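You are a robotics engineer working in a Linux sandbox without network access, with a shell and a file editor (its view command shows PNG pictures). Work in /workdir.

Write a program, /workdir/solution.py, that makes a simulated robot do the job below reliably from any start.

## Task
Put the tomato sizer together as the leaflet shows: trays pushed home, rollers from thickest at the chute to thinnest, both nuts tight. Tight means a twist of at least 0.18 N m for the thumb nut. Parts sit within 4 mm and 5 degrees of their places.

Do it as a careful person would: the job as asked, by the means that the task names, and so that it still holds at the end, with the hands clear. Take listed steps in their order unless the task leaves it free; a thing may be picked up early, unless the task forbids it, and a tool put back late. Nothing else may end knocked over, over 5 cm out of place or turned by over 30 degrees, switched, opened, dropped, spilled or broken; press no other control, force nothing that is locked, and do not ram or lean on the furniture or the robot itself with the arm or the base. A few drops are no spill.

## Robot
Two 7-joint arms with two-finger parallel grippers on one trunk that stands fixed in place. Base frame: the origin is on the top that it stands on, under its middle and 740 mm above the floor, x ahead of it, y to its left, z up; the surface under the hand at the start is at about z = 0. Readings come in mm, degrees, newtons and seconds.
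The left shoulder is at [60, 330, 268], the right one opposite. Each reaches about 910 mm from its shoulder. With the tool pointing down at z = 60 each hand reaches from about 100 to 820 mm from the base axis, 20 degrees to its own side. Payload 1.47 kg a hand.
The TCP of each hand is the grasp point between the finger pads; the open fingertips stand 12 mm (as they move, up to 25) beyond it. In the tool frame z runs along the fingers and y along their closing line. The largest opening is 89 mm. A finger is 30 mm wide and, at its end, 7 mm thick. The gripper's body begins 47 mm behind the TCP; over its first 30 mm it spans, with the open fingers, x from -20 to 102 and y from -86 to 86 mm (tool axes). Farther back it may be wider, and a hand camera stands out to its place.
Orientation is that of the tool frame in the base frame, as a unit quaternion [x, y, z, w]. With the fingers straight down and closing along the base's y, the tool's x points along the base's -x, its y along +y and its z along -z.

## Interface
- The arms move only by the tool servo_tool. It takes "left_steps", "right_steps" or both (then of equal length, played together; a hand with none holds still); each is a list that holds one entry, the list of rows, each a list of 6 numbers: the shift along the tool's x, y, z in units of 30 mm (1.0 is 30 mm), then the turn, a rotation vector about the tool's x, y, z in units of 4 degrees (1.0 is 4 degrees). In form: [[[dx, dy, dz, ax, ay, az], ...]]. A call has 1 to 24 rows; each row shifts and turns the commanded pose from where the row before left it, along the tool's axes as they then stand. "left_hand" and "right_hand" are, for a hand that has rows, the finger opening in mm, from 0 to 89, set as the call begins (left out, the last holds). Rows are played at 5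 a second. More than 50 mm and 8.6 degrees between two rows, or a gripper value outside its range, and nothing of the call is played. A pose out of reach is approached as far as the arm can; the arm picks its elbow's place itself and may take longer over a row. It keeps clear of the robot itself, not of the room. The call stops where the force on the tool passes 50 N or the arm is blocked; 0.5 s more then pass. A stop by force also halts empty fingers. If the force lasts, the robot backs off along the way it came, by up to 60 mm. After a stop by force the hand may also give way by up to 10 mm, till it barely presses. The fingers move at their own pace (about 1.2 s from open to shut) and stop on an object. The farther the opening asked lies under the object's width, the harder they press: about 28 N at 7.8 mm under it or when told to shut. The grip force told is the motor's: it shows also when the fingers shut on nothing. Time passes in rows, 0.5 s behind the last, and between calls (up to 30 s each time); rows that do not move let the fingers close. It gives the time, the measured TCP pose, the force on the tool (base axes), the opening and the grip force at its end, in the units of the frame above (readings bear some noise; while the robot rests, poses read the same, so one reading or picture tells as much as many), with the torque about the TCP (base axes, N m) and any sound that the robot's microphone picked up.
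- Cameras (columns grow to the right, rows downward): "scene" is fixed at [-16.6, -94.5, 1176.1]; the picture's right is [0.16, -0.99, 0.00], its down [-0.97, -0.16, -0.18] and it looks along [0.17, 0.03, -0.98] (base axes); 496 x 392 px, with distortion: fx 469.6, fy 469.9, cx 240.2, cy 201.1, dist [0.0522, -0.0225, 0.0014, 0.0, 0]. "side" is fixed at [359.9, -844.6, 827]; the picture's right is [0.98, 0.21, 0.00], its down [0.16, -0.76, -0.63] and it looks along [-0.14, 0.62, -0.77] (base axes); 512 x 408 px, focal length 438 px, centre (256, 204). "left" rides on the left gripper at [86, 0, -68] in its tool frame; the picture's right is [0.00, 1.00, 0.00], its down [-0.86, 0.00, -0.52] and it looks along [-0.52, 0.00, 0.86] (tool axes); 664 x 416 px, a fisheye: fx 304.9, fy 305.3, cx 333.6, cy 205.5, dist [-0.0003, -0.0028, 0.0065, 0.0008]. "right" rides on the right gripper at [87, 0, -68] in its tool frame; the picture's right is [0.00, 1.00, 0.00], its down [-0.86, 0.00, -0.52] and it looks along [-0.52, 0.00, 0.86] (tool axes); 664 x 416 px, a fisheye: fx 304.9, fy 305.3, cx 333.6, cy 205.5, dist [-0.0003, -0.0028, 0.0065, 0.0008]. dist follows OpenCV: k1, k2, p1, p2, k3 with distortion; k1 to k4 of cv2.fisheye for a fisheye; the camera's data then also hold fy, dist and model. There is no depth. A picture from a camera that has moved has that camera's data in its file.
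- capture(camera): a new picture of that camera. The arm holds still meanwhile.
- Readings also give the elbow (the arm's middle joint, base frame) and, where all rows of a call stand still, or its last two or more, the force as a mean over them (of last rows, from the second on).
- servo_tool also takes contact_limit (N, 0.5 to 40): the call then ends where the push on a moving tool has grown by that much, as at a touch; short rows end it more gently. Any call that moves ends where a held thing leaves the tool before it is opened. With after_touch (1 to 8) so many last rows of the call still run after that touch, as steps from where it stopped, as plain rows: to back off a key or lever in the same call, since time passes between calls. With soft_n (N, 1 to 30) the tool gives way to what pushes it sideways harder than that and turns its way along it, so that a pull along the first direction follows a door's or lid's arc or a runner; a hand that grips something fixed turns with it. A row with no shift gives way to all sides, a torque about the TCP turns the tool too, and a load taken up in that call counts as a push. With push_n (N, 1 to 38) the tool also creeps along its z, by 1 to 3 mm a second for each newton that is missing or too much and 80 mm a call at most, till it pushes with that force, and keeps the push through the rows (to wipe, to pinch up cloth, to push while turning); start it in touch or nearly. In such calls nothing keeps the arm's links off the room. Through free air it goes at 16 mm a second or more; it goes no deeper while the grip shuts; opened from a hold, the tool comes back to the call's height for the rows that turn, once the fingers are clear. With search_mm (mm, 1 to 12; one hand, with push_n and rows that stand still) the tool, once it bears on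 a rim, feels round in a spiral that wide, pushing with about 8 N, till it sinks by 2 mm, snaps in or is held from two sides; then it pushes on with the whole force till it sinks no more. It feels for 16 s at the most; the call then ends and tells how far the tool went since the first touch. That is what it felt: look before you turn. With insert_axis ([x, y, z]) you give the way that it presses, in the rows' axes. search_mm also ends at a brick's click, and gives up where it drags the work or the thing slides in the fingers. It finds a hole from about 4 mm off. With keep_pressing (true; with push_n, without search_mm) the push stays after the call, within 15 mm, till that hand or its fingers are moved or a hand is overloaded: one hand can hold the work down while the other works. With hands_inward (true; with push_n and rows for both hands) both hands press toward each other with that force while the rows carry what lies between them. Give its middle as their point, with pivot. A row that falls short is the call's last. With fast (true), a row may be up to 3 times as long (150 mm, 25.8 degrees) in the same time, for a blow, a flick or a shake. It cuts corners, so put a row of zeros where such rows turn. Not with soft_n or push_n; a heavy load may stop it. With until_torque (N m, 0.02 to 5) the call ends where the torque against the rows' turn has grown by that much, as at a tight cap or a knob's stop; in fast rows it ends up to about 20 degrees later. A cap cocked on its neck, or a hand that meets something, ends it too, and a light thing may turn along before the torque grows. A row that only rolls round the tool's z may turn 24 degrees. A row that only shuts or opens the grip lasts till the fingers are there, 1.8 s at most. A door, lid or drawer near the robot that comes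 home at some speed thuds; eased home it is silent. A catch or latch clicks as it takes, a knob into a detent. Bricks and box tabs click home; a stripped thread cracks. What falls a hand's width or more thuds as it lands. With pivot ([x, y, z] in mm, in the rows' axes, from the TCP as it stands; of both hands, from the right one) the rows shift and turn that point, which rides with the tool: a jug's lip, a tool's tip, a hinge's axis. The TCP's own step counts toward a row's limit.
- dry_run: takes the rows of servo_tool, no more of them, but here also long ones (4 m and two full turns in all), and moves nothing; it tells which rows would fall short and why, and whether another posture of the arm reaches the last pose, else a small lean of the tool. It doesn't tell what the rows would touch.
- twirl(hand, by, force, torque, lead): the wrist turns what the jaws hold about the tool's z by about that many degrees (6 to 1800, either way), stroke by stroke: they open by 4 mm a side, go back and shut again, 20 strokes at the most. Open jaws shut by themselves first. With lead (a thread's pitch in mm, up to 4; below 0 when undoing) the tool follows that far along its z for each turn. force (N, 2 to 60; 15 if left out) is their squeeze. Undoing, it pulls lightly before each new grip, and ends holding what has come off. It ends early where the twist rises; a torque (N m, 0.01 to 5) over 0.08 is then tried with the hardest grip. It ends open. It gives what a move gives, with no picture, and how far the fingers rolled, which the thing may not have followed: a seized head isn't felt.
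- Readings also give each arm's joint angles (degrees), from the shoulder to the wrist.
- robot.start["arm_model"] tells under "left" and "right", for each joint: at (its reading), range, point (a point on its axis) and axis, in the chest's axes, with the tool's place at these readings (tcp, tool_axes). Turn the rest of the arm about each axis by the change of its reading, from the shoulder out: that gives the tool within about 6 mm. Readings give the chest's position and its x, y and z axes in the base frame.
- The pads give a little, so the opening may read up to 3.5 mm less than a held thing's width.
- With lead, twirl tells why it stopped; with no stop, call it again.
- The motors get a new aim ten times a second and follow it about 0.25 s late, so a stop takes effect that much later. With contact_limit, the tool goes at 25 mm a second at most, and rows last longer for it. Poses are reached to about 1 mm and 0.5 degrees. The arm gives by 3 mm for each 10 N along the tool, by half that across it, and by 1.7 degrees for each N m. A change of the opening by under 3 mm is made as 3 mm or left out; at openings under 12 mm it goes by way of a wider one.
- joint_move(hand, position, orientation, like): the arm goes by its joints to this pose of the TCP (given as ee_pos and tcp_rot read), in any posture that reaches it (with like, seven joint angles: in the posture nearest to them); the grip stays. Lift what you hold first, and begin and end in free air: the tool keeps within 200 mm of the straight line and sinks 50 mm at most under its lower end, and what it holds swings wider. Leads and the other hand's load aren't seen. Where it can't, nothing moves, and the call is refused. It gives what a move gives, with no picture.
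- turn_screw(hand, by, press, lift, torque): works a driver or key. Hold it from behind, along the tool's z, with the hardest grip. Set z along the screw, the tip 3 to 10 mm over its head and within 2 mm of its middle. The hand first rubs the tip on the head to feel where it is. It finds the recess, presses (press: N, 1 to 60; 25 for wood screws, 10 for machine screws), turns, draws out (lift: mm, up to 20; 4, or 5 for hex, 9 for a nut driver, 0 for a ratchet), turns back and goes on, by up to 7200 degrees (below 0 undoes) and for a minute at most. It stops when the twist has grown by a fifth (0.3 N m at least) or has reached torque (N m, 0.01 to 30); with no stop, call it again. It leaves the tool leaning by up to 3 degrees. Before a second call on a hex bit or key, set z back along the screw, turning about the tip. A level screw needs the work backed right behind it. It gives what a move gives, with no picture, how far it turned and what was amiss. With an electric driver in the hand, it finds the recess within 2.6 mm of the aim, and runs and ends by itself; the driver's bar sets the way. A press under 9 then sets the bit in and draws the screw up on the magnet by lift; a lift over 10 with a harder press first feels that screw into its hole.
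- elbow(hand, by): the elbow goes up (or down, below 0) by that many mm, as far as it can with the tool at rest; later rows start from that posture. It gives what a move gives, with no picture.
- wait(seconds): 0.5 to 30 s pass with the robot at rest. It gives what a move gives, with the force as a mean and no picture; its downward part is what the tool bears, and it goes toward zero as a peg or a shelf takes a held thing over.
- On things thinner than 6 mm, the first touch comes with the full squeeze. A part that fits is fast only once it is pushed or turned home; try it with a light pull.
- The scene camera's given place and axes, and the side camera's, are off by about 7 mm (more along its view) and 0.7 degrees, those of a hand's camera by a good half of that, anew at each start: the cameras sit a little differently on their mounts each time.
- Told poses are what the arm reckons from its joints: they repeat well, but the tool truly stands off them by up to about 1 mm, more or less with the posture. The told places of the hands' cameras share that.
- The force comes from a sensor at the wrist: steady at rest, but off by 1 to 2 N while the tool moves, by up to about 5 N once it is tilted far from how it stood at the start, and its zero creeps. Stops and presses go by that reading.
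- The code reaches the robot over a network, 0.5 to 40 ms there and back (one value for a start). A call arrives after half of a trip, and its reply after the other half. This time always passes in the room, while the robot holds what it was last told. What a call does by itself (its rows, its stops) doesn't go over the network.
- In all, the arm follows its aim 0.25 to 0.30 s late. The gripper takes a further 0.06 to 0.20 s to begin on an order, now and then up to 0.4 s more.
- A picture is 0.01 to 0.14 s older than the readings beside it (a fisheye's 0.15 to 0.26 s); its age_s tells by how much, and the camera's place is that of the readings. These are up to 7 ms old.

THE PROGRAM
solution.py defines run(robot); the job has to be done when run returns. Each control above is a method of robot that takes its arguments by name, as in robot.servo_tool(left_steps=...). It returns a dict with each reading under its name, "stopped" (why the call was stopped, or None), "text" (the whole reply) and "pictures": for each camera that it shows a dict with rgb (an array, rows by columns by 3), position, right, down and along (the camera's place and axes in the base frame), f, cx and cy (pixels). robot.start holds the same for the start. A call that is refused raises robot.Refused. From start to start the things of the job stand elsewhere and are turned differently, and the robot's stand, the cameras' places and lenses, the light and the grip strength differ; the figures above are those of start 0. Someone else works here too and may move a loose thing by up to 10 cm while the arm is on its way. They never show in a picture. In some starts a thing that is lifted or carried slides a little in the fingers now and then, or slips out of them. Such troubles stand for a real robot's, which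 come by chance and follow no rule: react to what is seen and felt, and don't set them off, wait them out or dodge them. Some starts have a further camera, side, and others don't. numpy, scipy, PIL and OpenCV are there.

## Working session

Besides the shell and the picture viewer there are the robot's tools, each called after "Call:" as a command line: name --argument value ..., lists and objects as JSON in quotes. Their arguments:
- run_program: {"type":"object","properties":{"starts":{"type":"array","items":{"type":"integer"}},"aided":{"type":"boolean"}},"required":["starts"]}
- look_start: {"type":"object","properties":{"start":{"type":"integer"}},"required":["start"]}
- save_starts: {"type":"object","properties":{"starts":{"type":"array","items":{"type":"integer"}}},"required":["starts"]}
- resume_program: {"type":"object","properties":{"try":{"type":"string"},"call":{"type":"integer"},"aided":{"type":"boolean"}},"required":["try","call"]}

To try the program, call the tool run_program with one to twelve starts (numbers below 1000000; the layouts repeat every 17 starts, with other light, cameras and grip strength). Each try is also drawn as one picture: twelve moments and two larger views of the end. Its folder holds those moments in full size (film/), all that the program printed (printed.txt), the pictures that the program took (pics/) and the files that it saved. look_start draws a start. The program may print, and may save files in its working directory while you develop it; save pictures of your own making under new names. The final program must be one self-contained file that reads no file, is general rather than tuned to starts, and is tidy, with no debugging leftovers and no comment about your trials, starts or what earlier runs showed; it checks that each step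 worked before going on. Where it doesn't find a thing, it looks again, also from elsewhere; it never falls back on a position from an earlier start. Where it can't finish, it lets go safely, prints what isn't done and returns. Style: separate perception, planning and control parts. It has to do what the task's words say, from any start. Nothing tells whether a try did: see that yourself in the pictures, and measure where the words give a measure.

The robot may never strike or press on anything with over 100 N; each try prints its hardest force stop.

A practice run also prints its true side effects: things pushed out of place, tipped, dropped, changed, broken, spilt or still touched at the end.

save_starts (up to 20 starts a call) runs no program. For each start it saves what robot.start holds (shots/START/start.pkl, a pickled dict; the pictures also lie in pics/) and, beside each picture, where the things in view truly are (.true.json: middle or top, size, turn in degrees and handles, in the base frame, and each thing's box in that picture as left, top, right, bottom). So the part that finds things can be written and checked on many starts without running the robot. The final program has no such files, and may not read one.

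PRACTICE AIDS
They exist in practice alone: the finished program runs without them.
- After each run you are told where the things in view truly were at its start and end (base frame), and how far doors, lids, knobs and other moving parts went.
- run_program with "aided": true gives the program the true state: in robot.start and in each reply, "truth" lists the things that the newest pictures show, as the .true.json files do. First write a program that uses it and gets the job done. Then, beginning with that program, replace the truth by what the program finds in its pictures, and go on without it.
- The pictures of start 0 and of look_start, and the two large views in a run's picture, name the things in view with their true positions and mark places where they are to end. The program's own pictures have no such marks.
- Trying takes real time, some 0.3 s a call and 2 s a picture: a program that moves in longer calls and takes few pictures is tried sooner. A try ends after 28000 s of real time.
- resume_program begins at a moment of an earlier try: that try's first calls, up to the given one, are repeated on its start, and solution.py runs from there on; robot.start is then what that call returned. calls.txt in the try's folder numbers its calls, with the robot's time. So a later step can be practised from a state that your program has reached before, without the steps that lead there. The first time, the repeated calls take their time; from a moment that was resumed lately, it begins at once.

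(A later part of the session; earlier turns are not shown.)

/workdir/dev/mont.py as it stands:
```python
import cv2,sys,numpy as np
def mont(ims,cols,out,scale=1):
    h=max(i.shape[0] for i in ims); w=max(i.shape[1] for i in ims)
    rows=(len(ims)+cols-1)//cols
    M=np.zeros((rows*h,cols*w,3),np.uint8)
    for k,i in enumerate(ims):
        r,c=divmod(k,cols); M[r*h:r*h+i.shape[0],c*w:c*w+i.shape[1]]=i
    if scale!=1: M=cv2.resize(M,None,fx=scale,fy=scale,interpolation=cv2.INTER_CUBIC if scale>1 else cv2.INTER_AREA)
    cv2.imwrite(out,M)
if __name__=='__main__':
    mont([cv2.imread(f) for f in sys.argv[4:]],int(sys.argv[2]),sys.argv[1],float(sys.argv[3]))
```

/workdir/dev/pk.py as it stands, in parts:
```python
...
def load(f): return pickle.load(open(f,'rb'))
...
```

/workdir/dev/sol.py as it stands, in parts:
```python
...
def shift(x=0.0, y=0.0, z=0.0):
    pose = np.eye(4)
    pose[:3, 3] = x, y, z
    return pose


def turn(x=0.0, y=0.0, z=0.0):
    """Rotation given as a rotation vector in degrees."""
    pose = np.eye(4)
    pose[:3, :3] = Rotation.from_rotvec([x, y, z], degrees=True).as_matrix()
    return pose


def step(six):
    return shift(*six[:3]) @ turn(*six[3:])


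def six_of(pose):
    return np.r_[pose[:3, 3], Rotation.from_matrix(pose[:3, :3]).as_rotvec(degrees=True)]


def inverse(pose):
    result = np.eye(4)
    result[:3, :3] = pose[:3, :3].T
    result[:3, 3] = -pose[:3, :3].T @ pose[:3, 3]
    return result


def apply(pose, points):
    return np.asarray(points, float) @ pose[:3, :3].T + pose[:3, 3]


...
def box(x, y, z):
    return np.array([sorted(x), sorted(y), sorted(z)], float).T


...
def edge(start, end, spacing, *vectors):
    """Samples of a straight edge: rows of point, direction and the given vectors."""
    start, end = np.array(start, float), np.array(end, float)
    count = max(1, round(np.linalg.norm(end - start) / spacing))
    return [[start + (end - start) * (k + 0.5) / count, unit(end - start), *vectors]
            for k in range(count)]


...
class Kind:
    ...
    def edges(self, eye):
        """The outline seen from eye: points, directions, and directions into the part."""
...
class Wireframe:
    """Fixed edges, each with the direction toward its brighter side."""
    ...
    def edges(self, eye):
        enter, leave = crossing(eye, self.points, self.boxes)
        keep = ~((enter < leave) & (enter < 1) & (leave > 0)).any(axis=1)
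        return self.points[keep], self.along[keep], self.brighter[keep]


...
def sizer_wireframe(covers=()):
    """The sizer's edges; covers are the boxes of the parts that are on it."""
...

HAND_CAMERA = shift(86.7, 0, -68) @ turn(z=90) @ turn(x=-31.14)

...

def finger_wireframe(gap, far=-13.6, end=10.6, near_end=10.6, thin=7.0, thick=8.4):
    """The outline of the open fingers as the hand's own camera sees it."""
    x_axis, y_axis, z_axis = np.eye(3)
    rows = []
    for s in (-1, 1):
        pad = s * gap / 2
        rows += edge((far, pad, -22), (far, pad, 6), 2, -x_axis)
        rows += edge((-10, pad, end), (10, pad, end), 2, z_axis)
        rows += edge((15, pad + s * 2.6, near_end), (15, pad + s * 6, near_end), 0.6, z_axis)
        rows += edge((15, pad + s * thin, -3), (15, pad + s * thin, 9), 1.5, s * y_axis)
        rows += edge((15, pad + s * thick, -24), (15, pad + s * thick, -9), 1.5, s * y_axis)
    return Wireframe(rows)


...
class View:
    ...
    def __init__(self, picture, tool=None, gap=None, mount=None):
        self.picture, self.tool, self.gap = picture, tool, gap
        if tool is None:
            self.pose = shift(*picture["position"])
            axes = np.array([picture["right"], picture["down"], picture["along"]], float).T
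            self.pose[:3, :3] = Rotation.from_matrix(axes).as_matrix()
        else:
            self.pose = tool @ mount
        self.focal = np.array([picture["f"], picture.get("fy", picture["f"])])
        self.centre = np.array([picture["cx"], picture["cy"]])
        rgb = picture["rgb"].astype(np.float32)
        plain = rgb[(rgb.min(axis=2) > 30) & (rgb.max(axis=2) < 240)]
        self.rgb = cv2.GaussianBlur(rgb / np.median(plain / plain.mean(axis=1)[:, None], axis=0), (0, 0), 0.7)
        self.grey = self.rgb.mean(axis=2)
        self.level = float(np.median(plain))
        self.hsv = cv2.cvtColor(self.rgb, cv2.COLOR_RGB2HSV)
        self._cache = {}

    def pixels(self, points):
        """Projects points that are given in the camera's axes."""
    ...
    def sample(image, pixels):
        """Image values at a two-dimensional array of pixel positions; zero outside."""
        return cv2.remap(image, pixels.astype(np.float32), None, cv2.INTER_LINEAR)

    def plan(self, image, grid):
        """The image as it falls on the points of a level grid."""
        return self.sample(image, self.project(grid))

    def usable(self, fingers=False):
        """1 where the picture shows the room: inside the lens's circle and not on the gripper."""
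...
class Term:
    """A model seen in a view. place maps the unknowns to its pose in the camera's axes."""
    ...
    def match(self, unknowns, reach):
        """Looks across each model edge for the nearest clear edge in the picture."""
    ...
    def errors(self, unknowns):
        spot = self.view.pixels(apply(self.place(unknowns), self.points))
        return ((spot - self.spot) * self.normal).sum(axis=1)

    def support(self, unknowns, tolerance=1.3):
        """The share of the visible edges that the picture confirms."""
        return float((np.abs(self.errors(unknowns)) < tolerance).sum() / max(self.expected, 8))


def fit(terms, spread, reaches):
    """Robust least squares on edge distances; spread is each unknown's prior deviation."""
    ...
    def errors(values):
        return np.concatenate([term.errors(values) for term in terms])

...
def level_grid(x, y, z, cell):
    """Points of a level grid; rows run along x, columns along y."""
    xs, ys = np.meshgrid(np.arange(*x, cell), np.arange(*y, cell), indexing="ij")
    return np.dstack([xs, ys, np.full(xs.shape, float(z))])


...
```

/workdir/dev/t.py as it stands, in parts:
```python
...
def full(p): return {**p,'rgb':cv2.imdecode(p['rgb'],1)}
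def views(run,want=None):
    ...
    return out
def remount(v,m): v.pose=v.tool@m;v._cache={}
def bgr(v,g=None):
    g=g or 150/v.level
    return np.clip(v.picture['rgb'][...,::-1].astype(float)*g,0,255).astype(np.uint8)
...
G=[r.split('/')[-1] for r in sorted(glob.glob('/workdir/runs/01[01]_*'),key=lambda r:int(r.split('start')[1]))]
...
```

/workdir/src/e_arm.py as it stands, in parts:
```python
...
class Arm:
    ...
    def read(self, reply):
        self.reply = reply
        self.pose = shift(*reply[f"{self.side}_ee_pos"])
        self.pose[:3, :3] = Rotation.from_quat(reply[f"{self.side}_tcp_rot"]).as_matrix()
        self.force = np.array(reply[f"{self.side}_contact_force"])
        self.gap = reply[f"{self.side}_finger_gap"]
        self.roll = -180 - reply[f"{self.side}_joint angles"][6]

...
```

View /workdir/v/m2.png

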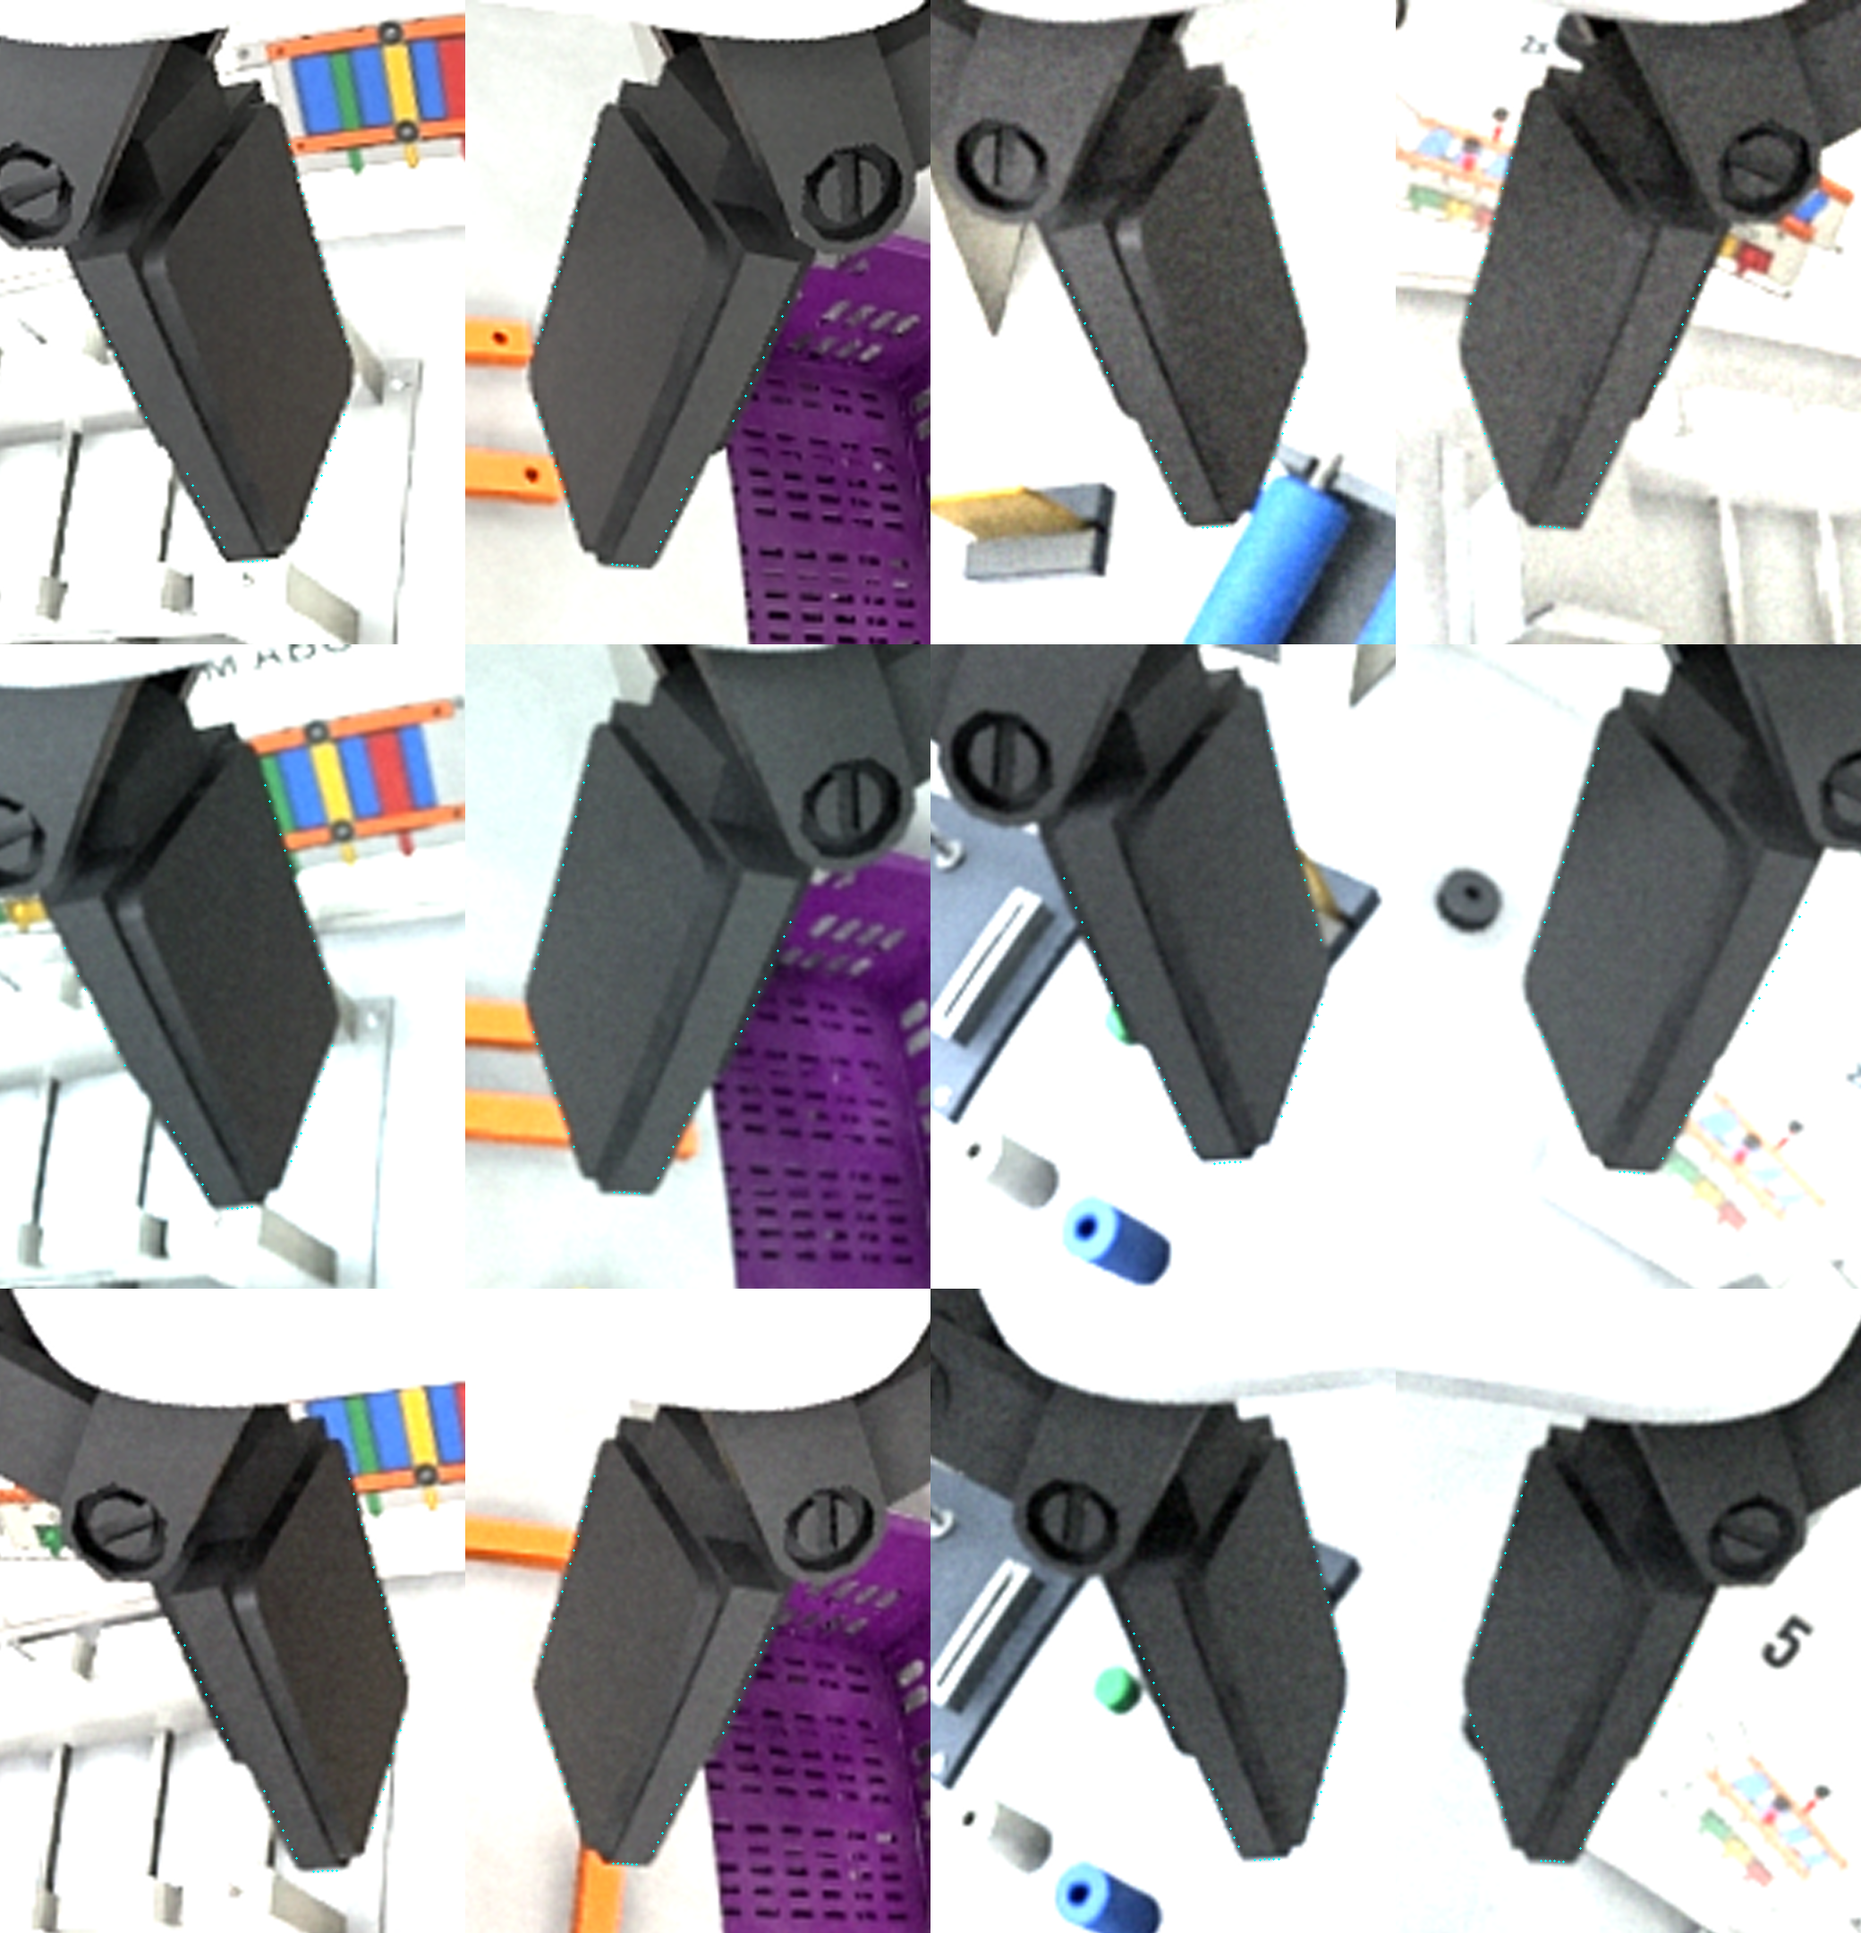

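```bash
cd /workdir && cat > dev/t3.py <<'E'
from t import *
cal=pickle.load(open('dev/cal.pkl','rb'));W=sizer_wireframe()
data={run:views(run,'frame') for run in G}
def calib(vs,F,M,fw,spF=[9,9,1,.01,.01,2],pv=(.3,.07)):
    def pl(v,k): return lambda x:inverse(shift(*x[12+6*k:15+6*k])@v.tool@M@step(x[6:12])@turn(*x[15+6*k:18+6*k]))@F@step(x[:6])
    T=[Term(v,W,pl(v,k)) for k,v in enumerate(vs)]
    T2=[Term(v,fw,lambda x:inverse(M@step(x[6:12])),fingers=True) for v in vs]
    x=fit(T+T2,spF+[5,5,9,1,1,1]+([pv[0]]*3+[pv[1]]*3)*len(vs),(4,3,2,2))
    return x,T,T2
par=np.array([-13.6,10.6,10.6,7.0,8.4])
for it in range(3):
    fw=finger_wireframe(88.9,*par);A=[];B=[];D=[]
    for run in G:
        for side in('right','left'):
            vs=[v for v in data[run] if v.side==side]
            if len(vs)<6: continue
            M=cal[run][side];F=shift(*(np.round((cal[run]['F'][:2,3]+[0,5])/50)*50-[0,5]))
            # residuals of fingers under the frame-only mount
            for v in vs:
                t=Term(v,fw,lambda x:inverse(M),fingers=True);t.match(None,3)
                idx=[np.argmin(np.linalg.norm(fw.points-p,axis=1)) for p in t.points];e=t.errors(None);J=[]
                for k in range(5):
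                    q=par.copy();q[k]+=.01;t.points=finger_wireframe(88.9,*q).points[idx];J.append((t.errors(None)-e)/.01)
                ok=abs(e)<2;A.append(np.array(J).T[ok]);B.append(e[ok])
            if it==2:
                x,T,T2=calib(vs,F,M,fw);print(run,side,x[:6],x[6:12],np.mean([t.support(x,.7) for t in T2]).round(2))
                cal[run][side+'2']=M@step(x[6:12]);cal[run]['true']=F
    A=np.vstack(A);B=np.concatenate(B);par-=np.linalg.lstsq(A,B,rcond=None)[0];print(par,B.std())
pickle.dump(cal,open('dev/cal.pkl','wb'))
E
python3 dev/t3.py
```

```text
[-14.35  10.44  10.5    7.58   8.64] 0.764327189814573
[-14.37  10.43  10.49   7.62   8.71] 0.6041111236425912
011_start17 right [ 0.01 -0.    0.32 -0.   -0.    0.02] [-0.19  0.19 -0.06  0.01  0.   -0.12] 0.94
011_start17 left [-0.41 -0.06  0.34 -0.    0.   -0.08] [-0.07  0.33 -0.08  0.08  0.03 -0.  ] 0.93
011_start18 right [ 0.06 -0.13  0.54 -0.   -0.    0.02] [-0.25  0.   -0.19 -0.05  0.03  0.1 ] 0.89
010_start19 right [ 0.02  0.17  0.18 -0.   -0.    0.03] [-0.21  0.04 -0.14 -0.02  0.02 -0.07] 0.81
010_start19 left [ 0.25  0.04  0.38 -0.   -0.    0.04] [-0.41  0.02 -0.28 -0.01  0.12 -0.06] 0.81
011_start20 right [-0.7  -0.15 -0.1  -0.    0.    0.04] [-0.36  0.08  0.25  0.05  0.1  -0.15] 0.85
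011_start22 right [-0.18  0.07  0.23 -0.   -0.    0.09] [-0.49  0.15 -0.05  0.03  0.14 -0.16] 0.95
011_start22 left [-0.07 -0.39  0.59 -0.   -0.   -0.07] [-0.36  0.27 -0.37  0.04  0.08 -0.01] 0.87
011_start25 right [-0.07 -0.25  0.15 -0.   -0.    0.01] [-0.35 -0.21  0.3  -0.03  0.07 -0.04] 0.84
011_start25 left [ 0.43  0.07  0.63 -0.   -0.    0.08] [-0.22 -0.08 -0.13 -0.05  0.02 -0.12] 0.87
010_start27 right [-0.   -0.04  0.3  -0.   -0.    0.03] [-0.39  0.11 -0.01  0.03  0.08 -0.02] 0.94
011_start28 right [-0.42 -0.14  0.69  0.   -0.    0.21] [-0.6  -0.22 -0.08 -0.04  0.16 -0.07] 0.86
011_start28 left [-0.1  -0.19  0.83 -0.   -0.    0.06] [-0.29  0.22 -0.12  0.04  0.04  0.04] 0.91
011_start30 right [-0.19  0.17  0.34 -0.   -0.    0.06] [-0.64 -0.07  0.01 -0.01  0.17 -0.23] 0.86
011_start30 left [-0.05  0.23  0.41  0.   -0.   -0.02] [-0.22  0.02 -0.    0.01  0.05 -0.18] 0.93
011_start31 right [ 0.01  0.38  0.47  0.   -0.   -0.11] [ 0.03 -0.4   0.05 -0.05 -0.06  0.13] 0.92
011_start32 right [-0.6  -0.68 -0.06 -0.   -0.   -0.06] [-0.34 -0.6   0.93 -0.03  0.06 -0.09] 0.97
[-14.38  10.43  10.49   7.62   8.73] 0.6045600726754298
```

```bash
cd /workdir && cat > dev/t4.py <<'E'
from t import *
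cal=pickle.load(open('dev/cal.pkl','rb'))
fw=finger_wireframe(88.9,-14.38,10.43,10.49,7.62,8.73);R=[]
for run in G:
    data=views(run,'frame')
    for side in('right','left'):
        vs=[v for v in data if v.side==side]
        if len(vs)<6: continue
        M=cal[run][side];E=[]
        for v in vs:
            t=Term(v,fw,lambda x:inverse(M),fingers=True);t.match(None,3)
            idx=[np.argmin(np.linalg.norm(fw.points-p,axis=1)) for p in t.points];e=np.full(len(fw.points),np.nan);e[idx]=t.errors(None);E.append(e)
        R.append(np.nanmedian(E,0))
R=np.array(R);n=len(fw.points)//2
for a,b in((0,14),(14,24),(24,30),(30,38),(38,48)):
    for o in(0,n): print(a,o,np.nanmean(R[:,o+a:o+b],0),np.nanstd(np.nanmean(R[:,o+a:o+b],1)).round(2))
E
python3 dev/t4.py 2>/dev/null
```

```text
0 0 [-0.21 -0.2  -0.18 -0.2  -0.2  -0.19 -0.18 -0.19 -0.18 -0.18 -0.17 -0.15 -0.18 -0.19] 0.36
0 48 [0.28 0.29 0.29 0.29 0.28 0.27 0.27 0.26 0.23 0.23 0.24 0.26 0.29 0.28] 0.26
14 0 [-0.2  -0.22 -0.25 -0.24 -0.27 -0.29 -0.34 -0.34 -0.37 -0.4 ] 0.39
14 48 [0.31 0.31 0.31 0.3  0.29 0.27 0.31 0.27 0.27 0.29] 0.42
24 0 [-0.13 -0.13 -0.13 -0.1  -0.06 -0.04] 0.64
24 48 [0.26 0.23 0.2  0.19 0.18 0.16] 0.66
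30 0 [0.24 0.24 0.22 0.21 0.23 0.23 0.2  0.24] 0.34
30 48 [-0.26 -0.26 -0.23 -0.21 -0.21 -0.22 -0.19 -0.17] 0.35
38 0 [0.49 0.51 0.53 0.53 0.54 0.54 0.56 0.59 0.59 0.59] 0.64
38 48 [-0.57 -0.51 -0.49 -0.44 -0.42 -0.39 -0.35 -0.34 -0.31 -0.27] 0.82
```

```bash
cd /workdir && python3 - <<'E'
s=open('src/b_models.py').read()
i=s.index('def finger_wireframe')
s=s[:i]+'''def finger_wireframe(gap):
    """The outline of the wide open fingers as the hand's own camera sees it."""
    x_axis, y_axis, z_axis = np.eye(3)
    rows = []
    for s in (-1, 1):
        pad = s * gap / 2
        rows += edge((-14.4, pad, -22), (-14.4, pad, 6), 2, -x_axis)
        rows += edge((-10, pad, 10.45), (10, pad, 10.45), 2, z_axis)
        rows += edge((15, pad + s * 2.6, 10.5), (15, pad + s * 6, 10.5), 0.6, z_axis)
        rows += edge((15, pad + s * 7.6, -3), (15, pad + s * 7.6, 9), 1.5, s * y_axis)
    return Wireframe(rows)
'''
open('src/b_models.py','w').write(s)
E
cat src/a_base.py src/b_models.py src/c_see.py > dev/sol.py; cat > dev/t3.py <<'E'
from t import *
cal=pickle.load(open('dev/cal.pkl','rb'));W=sizer_wireframe();fw=finger_wireframe(88.9)
data={run:views(run,'frame') for run in G}
def fingers(vs):
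    T=[Term(v,fw,lambda x:inverse(HAND_CAMERA@step(x)),fingers=True) for v in vs]
    x=fit(T,[4,4,8,.4,.4,.4],(25,16,10,6,3,2));return HAND_CAMERA@step(x),np.mean([t.support(x) for t in T])
def calib(vs,F,M,pv=(.3,.07)):
    def pl(v,k): return lambda x:inverse(shift(*x[12+6*k:15+6*k])@v.tool@M@step(x[6:12])@turn(*x[15+6*k:18+6*k]))@F@step(x[:6])
    T=[Term(v,W,pl(v,k)) for k,v in enumerate(vs)]
    T2=[Term(v,fw,lambda x:inverse(M@step(x[6:12])),fingers=True) for v in vs]
    x=fit(T+T2,[9,9,1,0,0,2]+[2,2,2,.5,.5,.5]+([pv[0]]*3+[pv[1]]*3)*len(vs),(10,6,3,2,2))
    return F@step(x[:6]),M@step(x[6:12])
out={}
for run in G:
    for side in('right','left'):
        vs=[v for v in data[run] if v.side==side]
        if len(vs)<6: continue
        Mt=cal[run][side];Ft=cal[run]['true']
        M,s=fingers(vs[:2]);assert s>.7,(run,side,s)
        def err(M2): return [apply(inverse(Mt@inverse(M2)),p)-p for p in np.array([[0,0,15.],[40,0,90],[60,0,300]])]
        out.setdefault('fingers',[]).append(np.r_[np.ravel(err(M)),0,0,0,0])
        for name in(['0 -25'],['0 -25','180 -25'],['90 -25','-90 -25'],['0 -25','180 -25','90 -25'],['0 -25','135 0'],['-45 0','135 0'],['0 -25','180 -25','90 -25','-90 -25','135 0']):
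            sub=[v for v in vs if v.tag[6:] in name]
            if len(sub)<len(name): continue
            for v in sub: remount(v,M)
            F,M2=calib(sub,Ft@shift(4,-3)@turn(z=1),M)
            out.setdefault(str(name),[]).append(np.r_[np.ravel(err(M2)),six_of(inverse(Ft)@F)[[0,1,2,5]]])
for k,v in out.items(): v=np.array(v);print(k,len(v),'\n  mean',v.mean(0),'\n  std ',v.std(0),'\n  max ',abs(v).max(0))
E
python3 dev/t3.py
```

```text
Traceback (most recent call last):
  File "/workdir/dev/t3.py", line 19, in <module>
    M,s=fingers(vs[:2]);assert s>.7,(run,side,s)
                               ^^^^
AssertionError: ('010_start19', 'left', np.float64(0.618421052631579))
```

```bash
cd /workdir && cat > dev/t2.py <<'E'
from t import *
cal=pickle.load(open('dev/cal.pkl','rb'));ims=[]
for run in [G[0],G[2],G[4],G[7],G[8],G[10]]:
    v=views(run,'leaflet')[0];remount(v,cal[run]['right'])
    t=[t for t in v.truth if t['name']=='leaflet' and abs(t['centre'][1]-cal[run]['F'][1,3])<200][0];print(run,t)
    L=shift(*t['centre'][:2])@turn(z=t['yaw']+90)@shift(-96.5)
    a,b=np.meshgrid(np.arange(230,-230,-.7),np.arange(310,-15,-.7))
    P=apply(L@turn(y=27),np.dstack([0*a,a,b]))
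    ims.append(v.plan(bgr(v,190/v.level),P))
mont(ims,3,'v/m2.png')
E
python3 dev/t2.py
```

```text
011_start17 {'name': 'leaflet', 'centre': [579.0, -105.0, 133.0], 'size': [420.0, 193.0, 265.0], 'yaw': -90.0, 'tilt': 0, 'foot_top_z': [0.0, 265.0]}
010_start19 {'name': 'leaflet', 'centre': [591.0, 58.0, 133.0], 'size': [420.0, 193.0, 265.0], 'yaw': -87.0, 'tilt': 0, 'foot_top_z': [0.0, 265.0]}
011_start22 {'name': 'leaflet', 'centre': [606.0, 23.0, 133.0], 'size': [420.0, 193.0, 265.0], 'yaw': -90.0, 'tilt': 0, 'foot_top_z': [0.0, 265.0]}
011_start28 {'name': 'leaflet', 'centre': [546.0, 11.0, 133.0], 'size': [420.0, 193.0, 265.0], 'yaw': -92.0, 'tilt': 0, 'foot_top_z': [0.0, 265.0]}
011_start30 {'name': 'leaflet', 'centre': [598.0, -59.0, 133.0], 'size': [420.0, 193.0, 265.0], 'yaw': -99.0, 'tilt': 0, 'foot_top_z': [0.0, 265.0]}
011_start32 {'name': 'leaflet', 'centre': [621.0, -172.0, 133.0], 'size': [420.0, 193.0, 265.0], 'yaw': -92.0, 'tilt': 0, 'foot_top_z': [0.0, 265.0]}
```

View /workdir/v/m2.png

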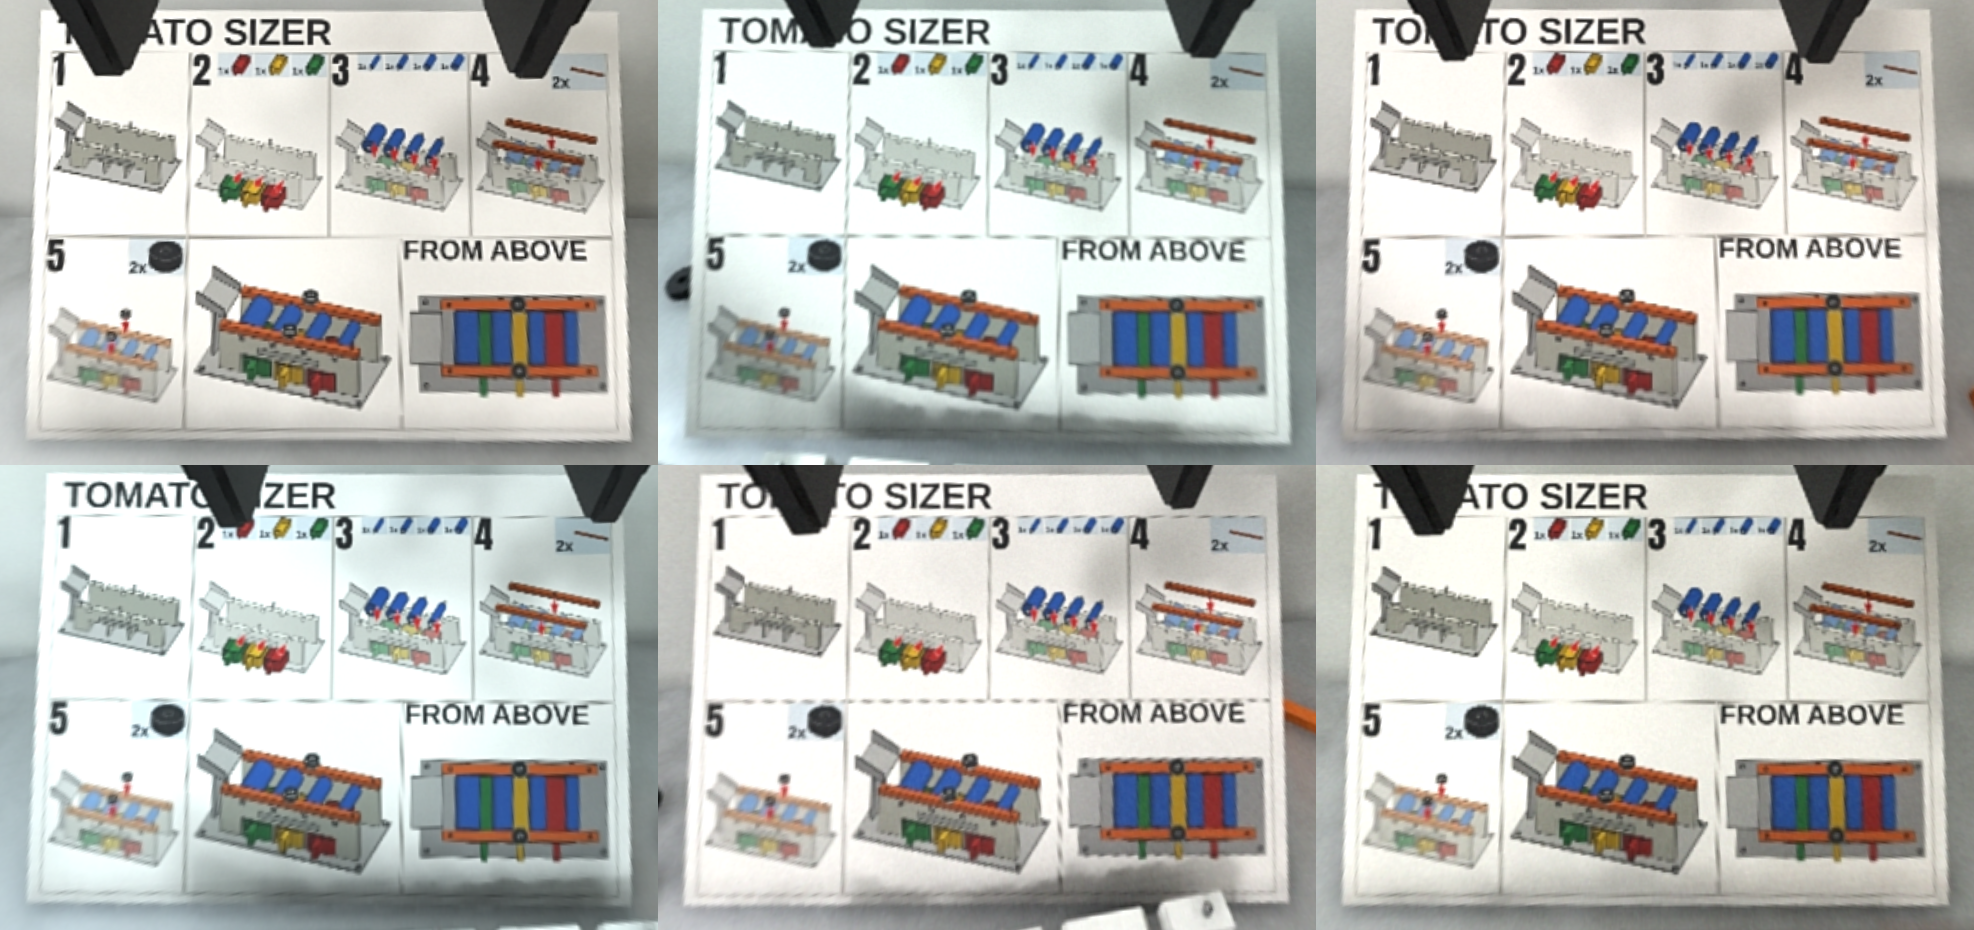

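```bash
cd /workdir && cat > dev/t4.py <<'E'
from t import *
cal=pickle.load(open('dev/cal.pkl','rb'))
X,Y,Z=np.eye(3)
def sheet(h): return Wireframe(edge((0,-205,0),(0,205,0),8,Z)+edge((0,-205,h),(0,205,h),8,-Z)+edge((0,-210,5),(0,-210,h-5),6,Y)+edge((0,210,5),(0,210,h-5),6,-Y))
for run in G:
    vs=views(run,('leaflet','frame -90 -25','frame 90 -25','survey 90'))
    for v in vs: remount(v,cal[run][v.side])
    t=[t for t in vs[[v.tag for v in vs].index('leaflet')].truth if t['name']=='leaflet' and abs(t['centre'][1]-cal[run]['F'][1,3])<200][0]
    L=shift(*t['centre'][:2])@turn(z=t['yaw']+90)@shift(-96.5)@turn(y=30)
    T=[Term(v,sheet(297),lambda x,v=v:inverse(v.pose)@L@step(x)) for v in vs]
    x=fit(T,[9,3,9,.01,5,1],(10,6,4,3,2));print(run,x,np.array([t.support(x) for t in T]),apply(turn(y=30)@step(x),[[0,0,0],[0,0,297]]).ravel())
E
python3 dev/t4.py
```

```text
011_start17 [-5.19 -0.35  6.57  0.    0.51 -0.05] [1.   0.91 0.93 0.64 1.   0.97] [ -1.21  -0.35   8.28 149.58  -0.36 264.15]
011_start18 [-2.02 -0.71  5.07  0.   -0.12 -0.17] [1.   1.   0.75 0.7  0.97 1.  ] [  0.79  -0.71   5.4  148.74  -0.71 262.92]
010_start19 [ 2.16 -0.5   8.8  -0.   -1.24 -0.58] [0.83 0.78 0.69 0.63 0.95 0.78 0.49] [  6.27  -0.5    6.54 149.15  -0.46 266.91]
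011_start20 [-4.17 -0.73  5.15  0.    0.34 -0.15] [0.92 0.83 0.8  0.68 0.62 0.82] [ -1.04  -0.73   6.55 149.    -0.75 262.86]
011_start22 [-4.33 -0.4   7.01  0.    0.47  0.38] [0.86 0.9  0.98 0.76 0.93 0.9  0.99] [ -0.25  -0.4    8.24 150.38  -0.39 264.21]
011_start25 [-3.66 -0.02  5.88 -0.    0.26  0.12] [1.   1.   0.84 0.87 0.97 1.   0.9 ] [ -0.23  -0.02   6.92 149.46  -0.01 263.44]
010_start27 [-3.26 -0.17  5.41 -0.    0.1   0.4 ] [1.   1.   0.82 0.72 0.99] [ -0.12  -0.17   6.31 148.84  -0.15 263.26]
011_start28 [ 0.87 -0.41 10.59 -0.   -1.38 -0.49] [0.91 0.91 0.68 0.44 0.97 0.96 0.81] [  6.05  -0.41   8.74 148.33  -0.37 269.44]
011_start30 [-5.24 -0.67  7.89 -0.    0.66  0.39] [0.83 0.92 0.96 0.6  0.81 0.81 0.94] [ -0.59  -0.67   9.45 150.86  -0.64 264.93]
011_start31 [-3.72 -0.3   6.28 -0.    0.    0.52] [1.   1.   0.79 0.58 0.93 0.94] [ -0.08  -0.3    7.3  148.42  -0.28 264.51]
011_start32 [-3.86 -0.07  5.66  0.    0.04 -0.07] [0.97 1.   0.8  0.77 0.67 0.71] [ -0.52  -0.07   6.83 148.18  -0.08 263.92]
```

```bash
cd /workdir && python3 - <<'E'
s=open('src/b_models.py').read()
s=s.replace('''HAND_CAMERA = ''','''SHEET = shift(z=6) @ turn(y=30)
SHEET_BOX = box((0, 45), (-210, 210), (-8, 297))


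def leaflet_wireframe(spacing):
    """The outline of the leaflet in the axes of its sheet, which leans back on a stand."""
    _, y_axis, z_axis = np.eye(3)
    return Wireframe(edge((0, -205, 0), (0, 205, 0), spacing, z_axis)
                     + edge((0, -205, 297), (0, 205, 297), spacing, -z_axis)
                     + edge((0, -210, 5), (0, -210, 292), spacing, y_axis)
                     + edge((0, 210, 5), (0, 210, 292), spacing, -y_axis))


HAND_CAMERA = ''',1)
open('src/b_models.py','w').write(s)
s=open('src/c_see.py').read()
s+='''

def scan(views, model, poses, offsets, width, fingers=False):
    """Tries a wireframe at each pose and offset. Gives the pose with the clearest edges."""
    best = -np.inf, None
    for pose in poses:
        points = apply(pose, model.points) + offsets[:, None]
        across = width * model.brighter @ pose[:3, :3].T
        score = 0
        for view, camera in views:
            bright, dark = (view.pixels(apply(inverse(camera), points + s * across)) for s in (1, -1))
            rise = np.log((view.sample(view.grey, bright) + 8) / (view.sample(view.grey, dark) + 8))
            seen = view.sample(view.usable(fingers), bright) * view.sample(view.usable(fingers), dark)
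            score = score + (np.tanh(rise / (0.8 if fingers else 0.1)) * seen).mean(axis=1)
        if score.max() > best[0]:
            best = score.max(), shift(*offsets[score.argmax()]) @ pose
    return best[1]


def mount_by_fingers(views):
    """Where a hand's camera sits on the tool, told by the outline of the open fingers."""
    model = finger_wireframe(views[0].gap)
    offsets = np.array(list(itertools.product(np.arange(-12, 12.1, 1.5), np.arange(-9, 9.1, 1.0),
                                              np.arange(-15, 15.1, 1.5))))
    tool = scan([(view, HAND_CAMERA) for view in views], model, [np.eye(4)], offsets, 1.2, fingers=True)
    mount = inverse(tool) @ HAND_CAMERA
    terms = [Term(view, model, lambda x: inverse(mount @ step(x)), fingers=True) for view in views]
    return mount @ step(fit(terms, [3, 3, 3, 0.3, 0.3, 0.3], (4, 3, 2)))


def calibrate(views, sizer, covers):
    """Fits the camera's mount and the sizer's pose to some views of one hand. Gives both and the support."""
    mount, frame, fingers = views[0].mount, sizer_wireframe(covers), finger_wireframe(views[0].gap)

    def frame_in(view, k):
        def place(x):
            slack = x[12 + 6 * k:18 + 6 * k]
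            camera = shift(*slack[:3]) @ view.tool @ mount @ step(x[6:12]) @ turn(*slack[3:])
            return inverse(camera) @ sizer @ step(x[:6])
        return place

    terms = [Term(view, frame, frame_in(view, k)) for k, view in enumerate(views)]
    own = [Term(view, fingers, lambda x: inverse(mount @ step(x[6:12])), fingers=True) for view in views]
    spread = [12, 12, 1, 0, 0, 2] + [2, 2, 2, 0.5, 0.5, 0.5] + [0.3, 0.3, 0.3, 0.07, 0.07, 0.07] * len(views)
    x = fit(terms + own, spread, (9, 6, 4, 3, 2, 2))
    return mount @ step(x[6:12]), sizer @ step(x[:6]), np.mean([term.support(x) for term in terms])


def find_leaflet(view, sizer):
    """The pose of the leaflet's sheet behind the sizer, or None."""
    offsets = level_grid((70, 260), (-140, 141), 0, 4.0).reshape(-1, 3) @ sizer[:3, :3].T
    poses = [sizer @ turn(z=yaw) @ SHEET for yaw in range(-20, 21, 2)]
    foot = scan([(view, view.pose)], leaflet_wireframe(25), poses, offsets, 4.0) @ inverse(SHEET)
    term = Term(view, leaflet_wireframe(8), lambda x: inverse(view.pose) @ foot @ step(x) @ SHEET)
    x = fit([term], [5, 5, 0, 0, 0, 2], (5, 3, 2))
    return foot @ step(x) @ SHEET if term.support(x, 2.0) > 0.45 else None
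'''
s=s.replace('''        self.picture, self.tool, self.gap = picture, tool, gap
''','''        self.picture, self.tool, self.gap, self.mount = picture, tool, gap, mount
''')
open('src/c_see.py','w').write(s)
E
sed -i 's/def remount(v,m): v.pose=v.tool@m;/def remount(v,m): v.mount=m;v.pose=v.tool@m;/' dev/t.py
cat src/a_base.py src/b_models.py src/c_see.py > dev/sol.py; cat > dev/t3.py <<'E'
from t import *
cal=pickle.load(open('dev/cal.pkl','rb'))
out={}
for run in G:
    data=views(run,('frame','leaflet'))
    v=[v for v in data if v.tag=='leaflet'][0];remount(v,cal[run]['right']);t0=time.time();L=find_leaflet(v,cal[run]['F'])
    t=[t for t in v.truth if t['name']=='leaflet' and abs(t['centre'][1]-cal[run]['F'][1,3])<200][0]
    print(run,six_of(inverse(shift(*t['centre'][:2])@turn(z=t['yaw']+90)@shift(-96.5))@L@inverse(SHEET)),round(time.time()-t0,1))
    for side in('right','left'):
        vs=[v for v in data if v.side==side and v.tag!='leaflet']
        if len(vs)<6: continue
        Mt=cal[run][side];Ft=cal[run]['true']
        M=mount_by_fingers(vs[:2])
        def err(M2): return [apply(inverse(Mt@inverse(M2)),p)-p for p in np.array([[0,0,15.],[40,0,90],[60,0,300]])]
        out.setdefault('fingers',[]).append(np.r_[np.ravel(err(M)),0,0,0,0])
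        for name in(['0 -25'],['0 -25','180 -25'],['90 -25','-90 -25'],['0 -25','180 -25','90 -25'],['-45 0','135 0'],['0 -25','180 -25','90 -25','-90 -25','135 0']):
            sub=[v for v in vs if v.tag[6:] in name]
            if len(sub)<len(name): continue
            for v in sub: remount(v,M)
            M2,F,s=calibrate(sub,Ft@shift(4,-3)@turn(z=1),[])
            out.setdefault(str(name),[]).append(np.r_[np.ravel(err(M2)),six_of(inverse(Ft)@F)[[0,1,2,5]],s])
for k,v in out.items(): v=np.array(v);print(k,len(v),'\n  mean',v.mean(0),'\n  std ',v.std(0),'\n  max ',abs(v).max(0))
E
python3 dev/t3.py
```

```text
011_start17 [-0.2   0.84  0.24 -0.   -0.   -0.23] 0.7
011_start18 [ 0.79 -0.48  0.34 -0.   -0.   -0.2 ] 0.7
010_start19 [ 1.61  2.67  0.09 -0.   -0.   -1.19] 0.7
011_start20 [-0.69 -0.37  0.18 -0.   -0.   -0.16] 0.7
011_start22 [ 0.73  0.91  0.2  -0.   -0.   -0.02] 0.7
011_start25 [-0.5  -0.21  0.5  -0.   -0.    0.08] 0.7
010_start27 [-0.08 -1.14  0.29 -0.   -0.    0.59] 0.7
011_start28 [ 3.14 -4.07  0.69  0.   -0.    1.01] 0.7
011_start30 [ 0.31 -0.38  0.41 -0.   -0.    0.23] 0.7
011_start31 [-0.   -0.54  0.62 -0.   -0.    0.4 ] 0.7
011_start32 [-0.75 -0.02  0.99  0.    0.   -0.08] 0.7
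fingers 17 
  mean [-0.03 -0.14  0.1   0.17 -0.19 -0.    0.72 -0.24 -0.06  0.    0.    0.    0.  ] 
  std  [0.15 0.09 0.35 0.29 0.1  0.35 0.81 0.61 0.36 0.   0.   0.   0.  ] 
  max  [0.35 0.29 1.23 0.82 0.35 1.06 2.16 1.25 0.98 0.   0.   0.   0.  ]
['0 -25'] 15 
  mean [-0.05 -0.14  0.06  0.08 -0.22 -0.01  0.44 -0.3  -0.05 -0.18 -0.1   0.42  0.03  0.88] 
  std  [0.12 0.07 0.36 0.12 0.1  0.36 0.29 0.29 0.36 0.2  0.19 0.28 0.07 0.02] 
  max  [0.29 0.26 1.22 0.24 0.39 1.15 0.87 0.82 1.11 0.61 0.44 0.98 0.16 0.92]
['0 -25', '180 -25'] 15 
  mean [-0.07 -0.12  0.08 -0.02 -0.2   0.05  0.12 -0.31  0.04 -0.1  -0.05  0.32  0.01  0.88] 
  std  [0.12 0.07 0.36 0.09 0.09 0.35 0.19 0.26 0.34 0.23 0.28 0.3  0.07 0.02] 
  max  [0.33 0.24 1.19 0.17 0.35 1.15 0.33 0.78 1.13 0.55 0.75 0.78 0.14 0.93]
['90 -25', '-90 -25'] 16 
  mean [-0.06 -0.14  0.1  -0.03 -0.18  0.08  0.06 -0.16  0.08 -0.13 -0.09  0.28  0.    0.89] 
  std  [0.12 0.06 0.34 0.13 0.07 0.37 0.28 0.21 0.38 0.34 0.22 0.25 0.08 0.02] 
  max  [0.33 0.24 1.18 0.35 0.29 1.26 0.8  0.42 1.3  0.94 0.73 0.7  0.23 0.93]
['0 -25', '180 -25', '90 -25'] 15 
  mean [-0.07 -0.12  0.09 -0.04 -0.2   0.07  0.05 -0.28  0.06 -0.05 -0.07  0.29  0.01  0.88] 
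  std  [0.12 0.06 0.35 0.1  0.08 0.36 0.15 0.25 0.36 0.24 0.3  0.3  0.08 0.02] 
  max  [0.34 0.23 1.19 0.24 0.33 1.19 0.32 0.71 1.2  0.62 0.93 0.76 0.17 0.93]
['-45 0', '135 0'] 11 
  mean [-0.07 -0.16  0.21 -0.06 -0.21  0.21 -0.04 -0.17  0.2  -0.21 -0.06  0.12  0.06  0.87] 
  std  [0.13 0.06 0.36 0.12 0.09 0.36 0.18 0.28 0.35 0.37 0.23 0.2  0.13 0.04] 
  max  [0.29 0.27 1.23 0.21 0.35 1.21 0.45 0.53 1.2  0.99 0.44 0.47 0.35 0.93]
['0 -25', '180 -25', '90 -25', '-90 -25', '135 0'] 14 
  mean [-0.06 -0.13  0.09 -0.04 -0.21  0.08  0.02 -0.28  0.08 -0.1  -0.04  0.27  0.02  0.88] 
  std  [0.11 0.06 0.36 0.09 0.05 0.36 0.11 0.16 0.37 0.28 0.23 0.28 0.07 0.02] 
  max  [0.33 0.23 1.19 0.26 0.32 1.2  0.23 0.56 1.21 0.71 0.56 0.72 0.17 0.91]
```

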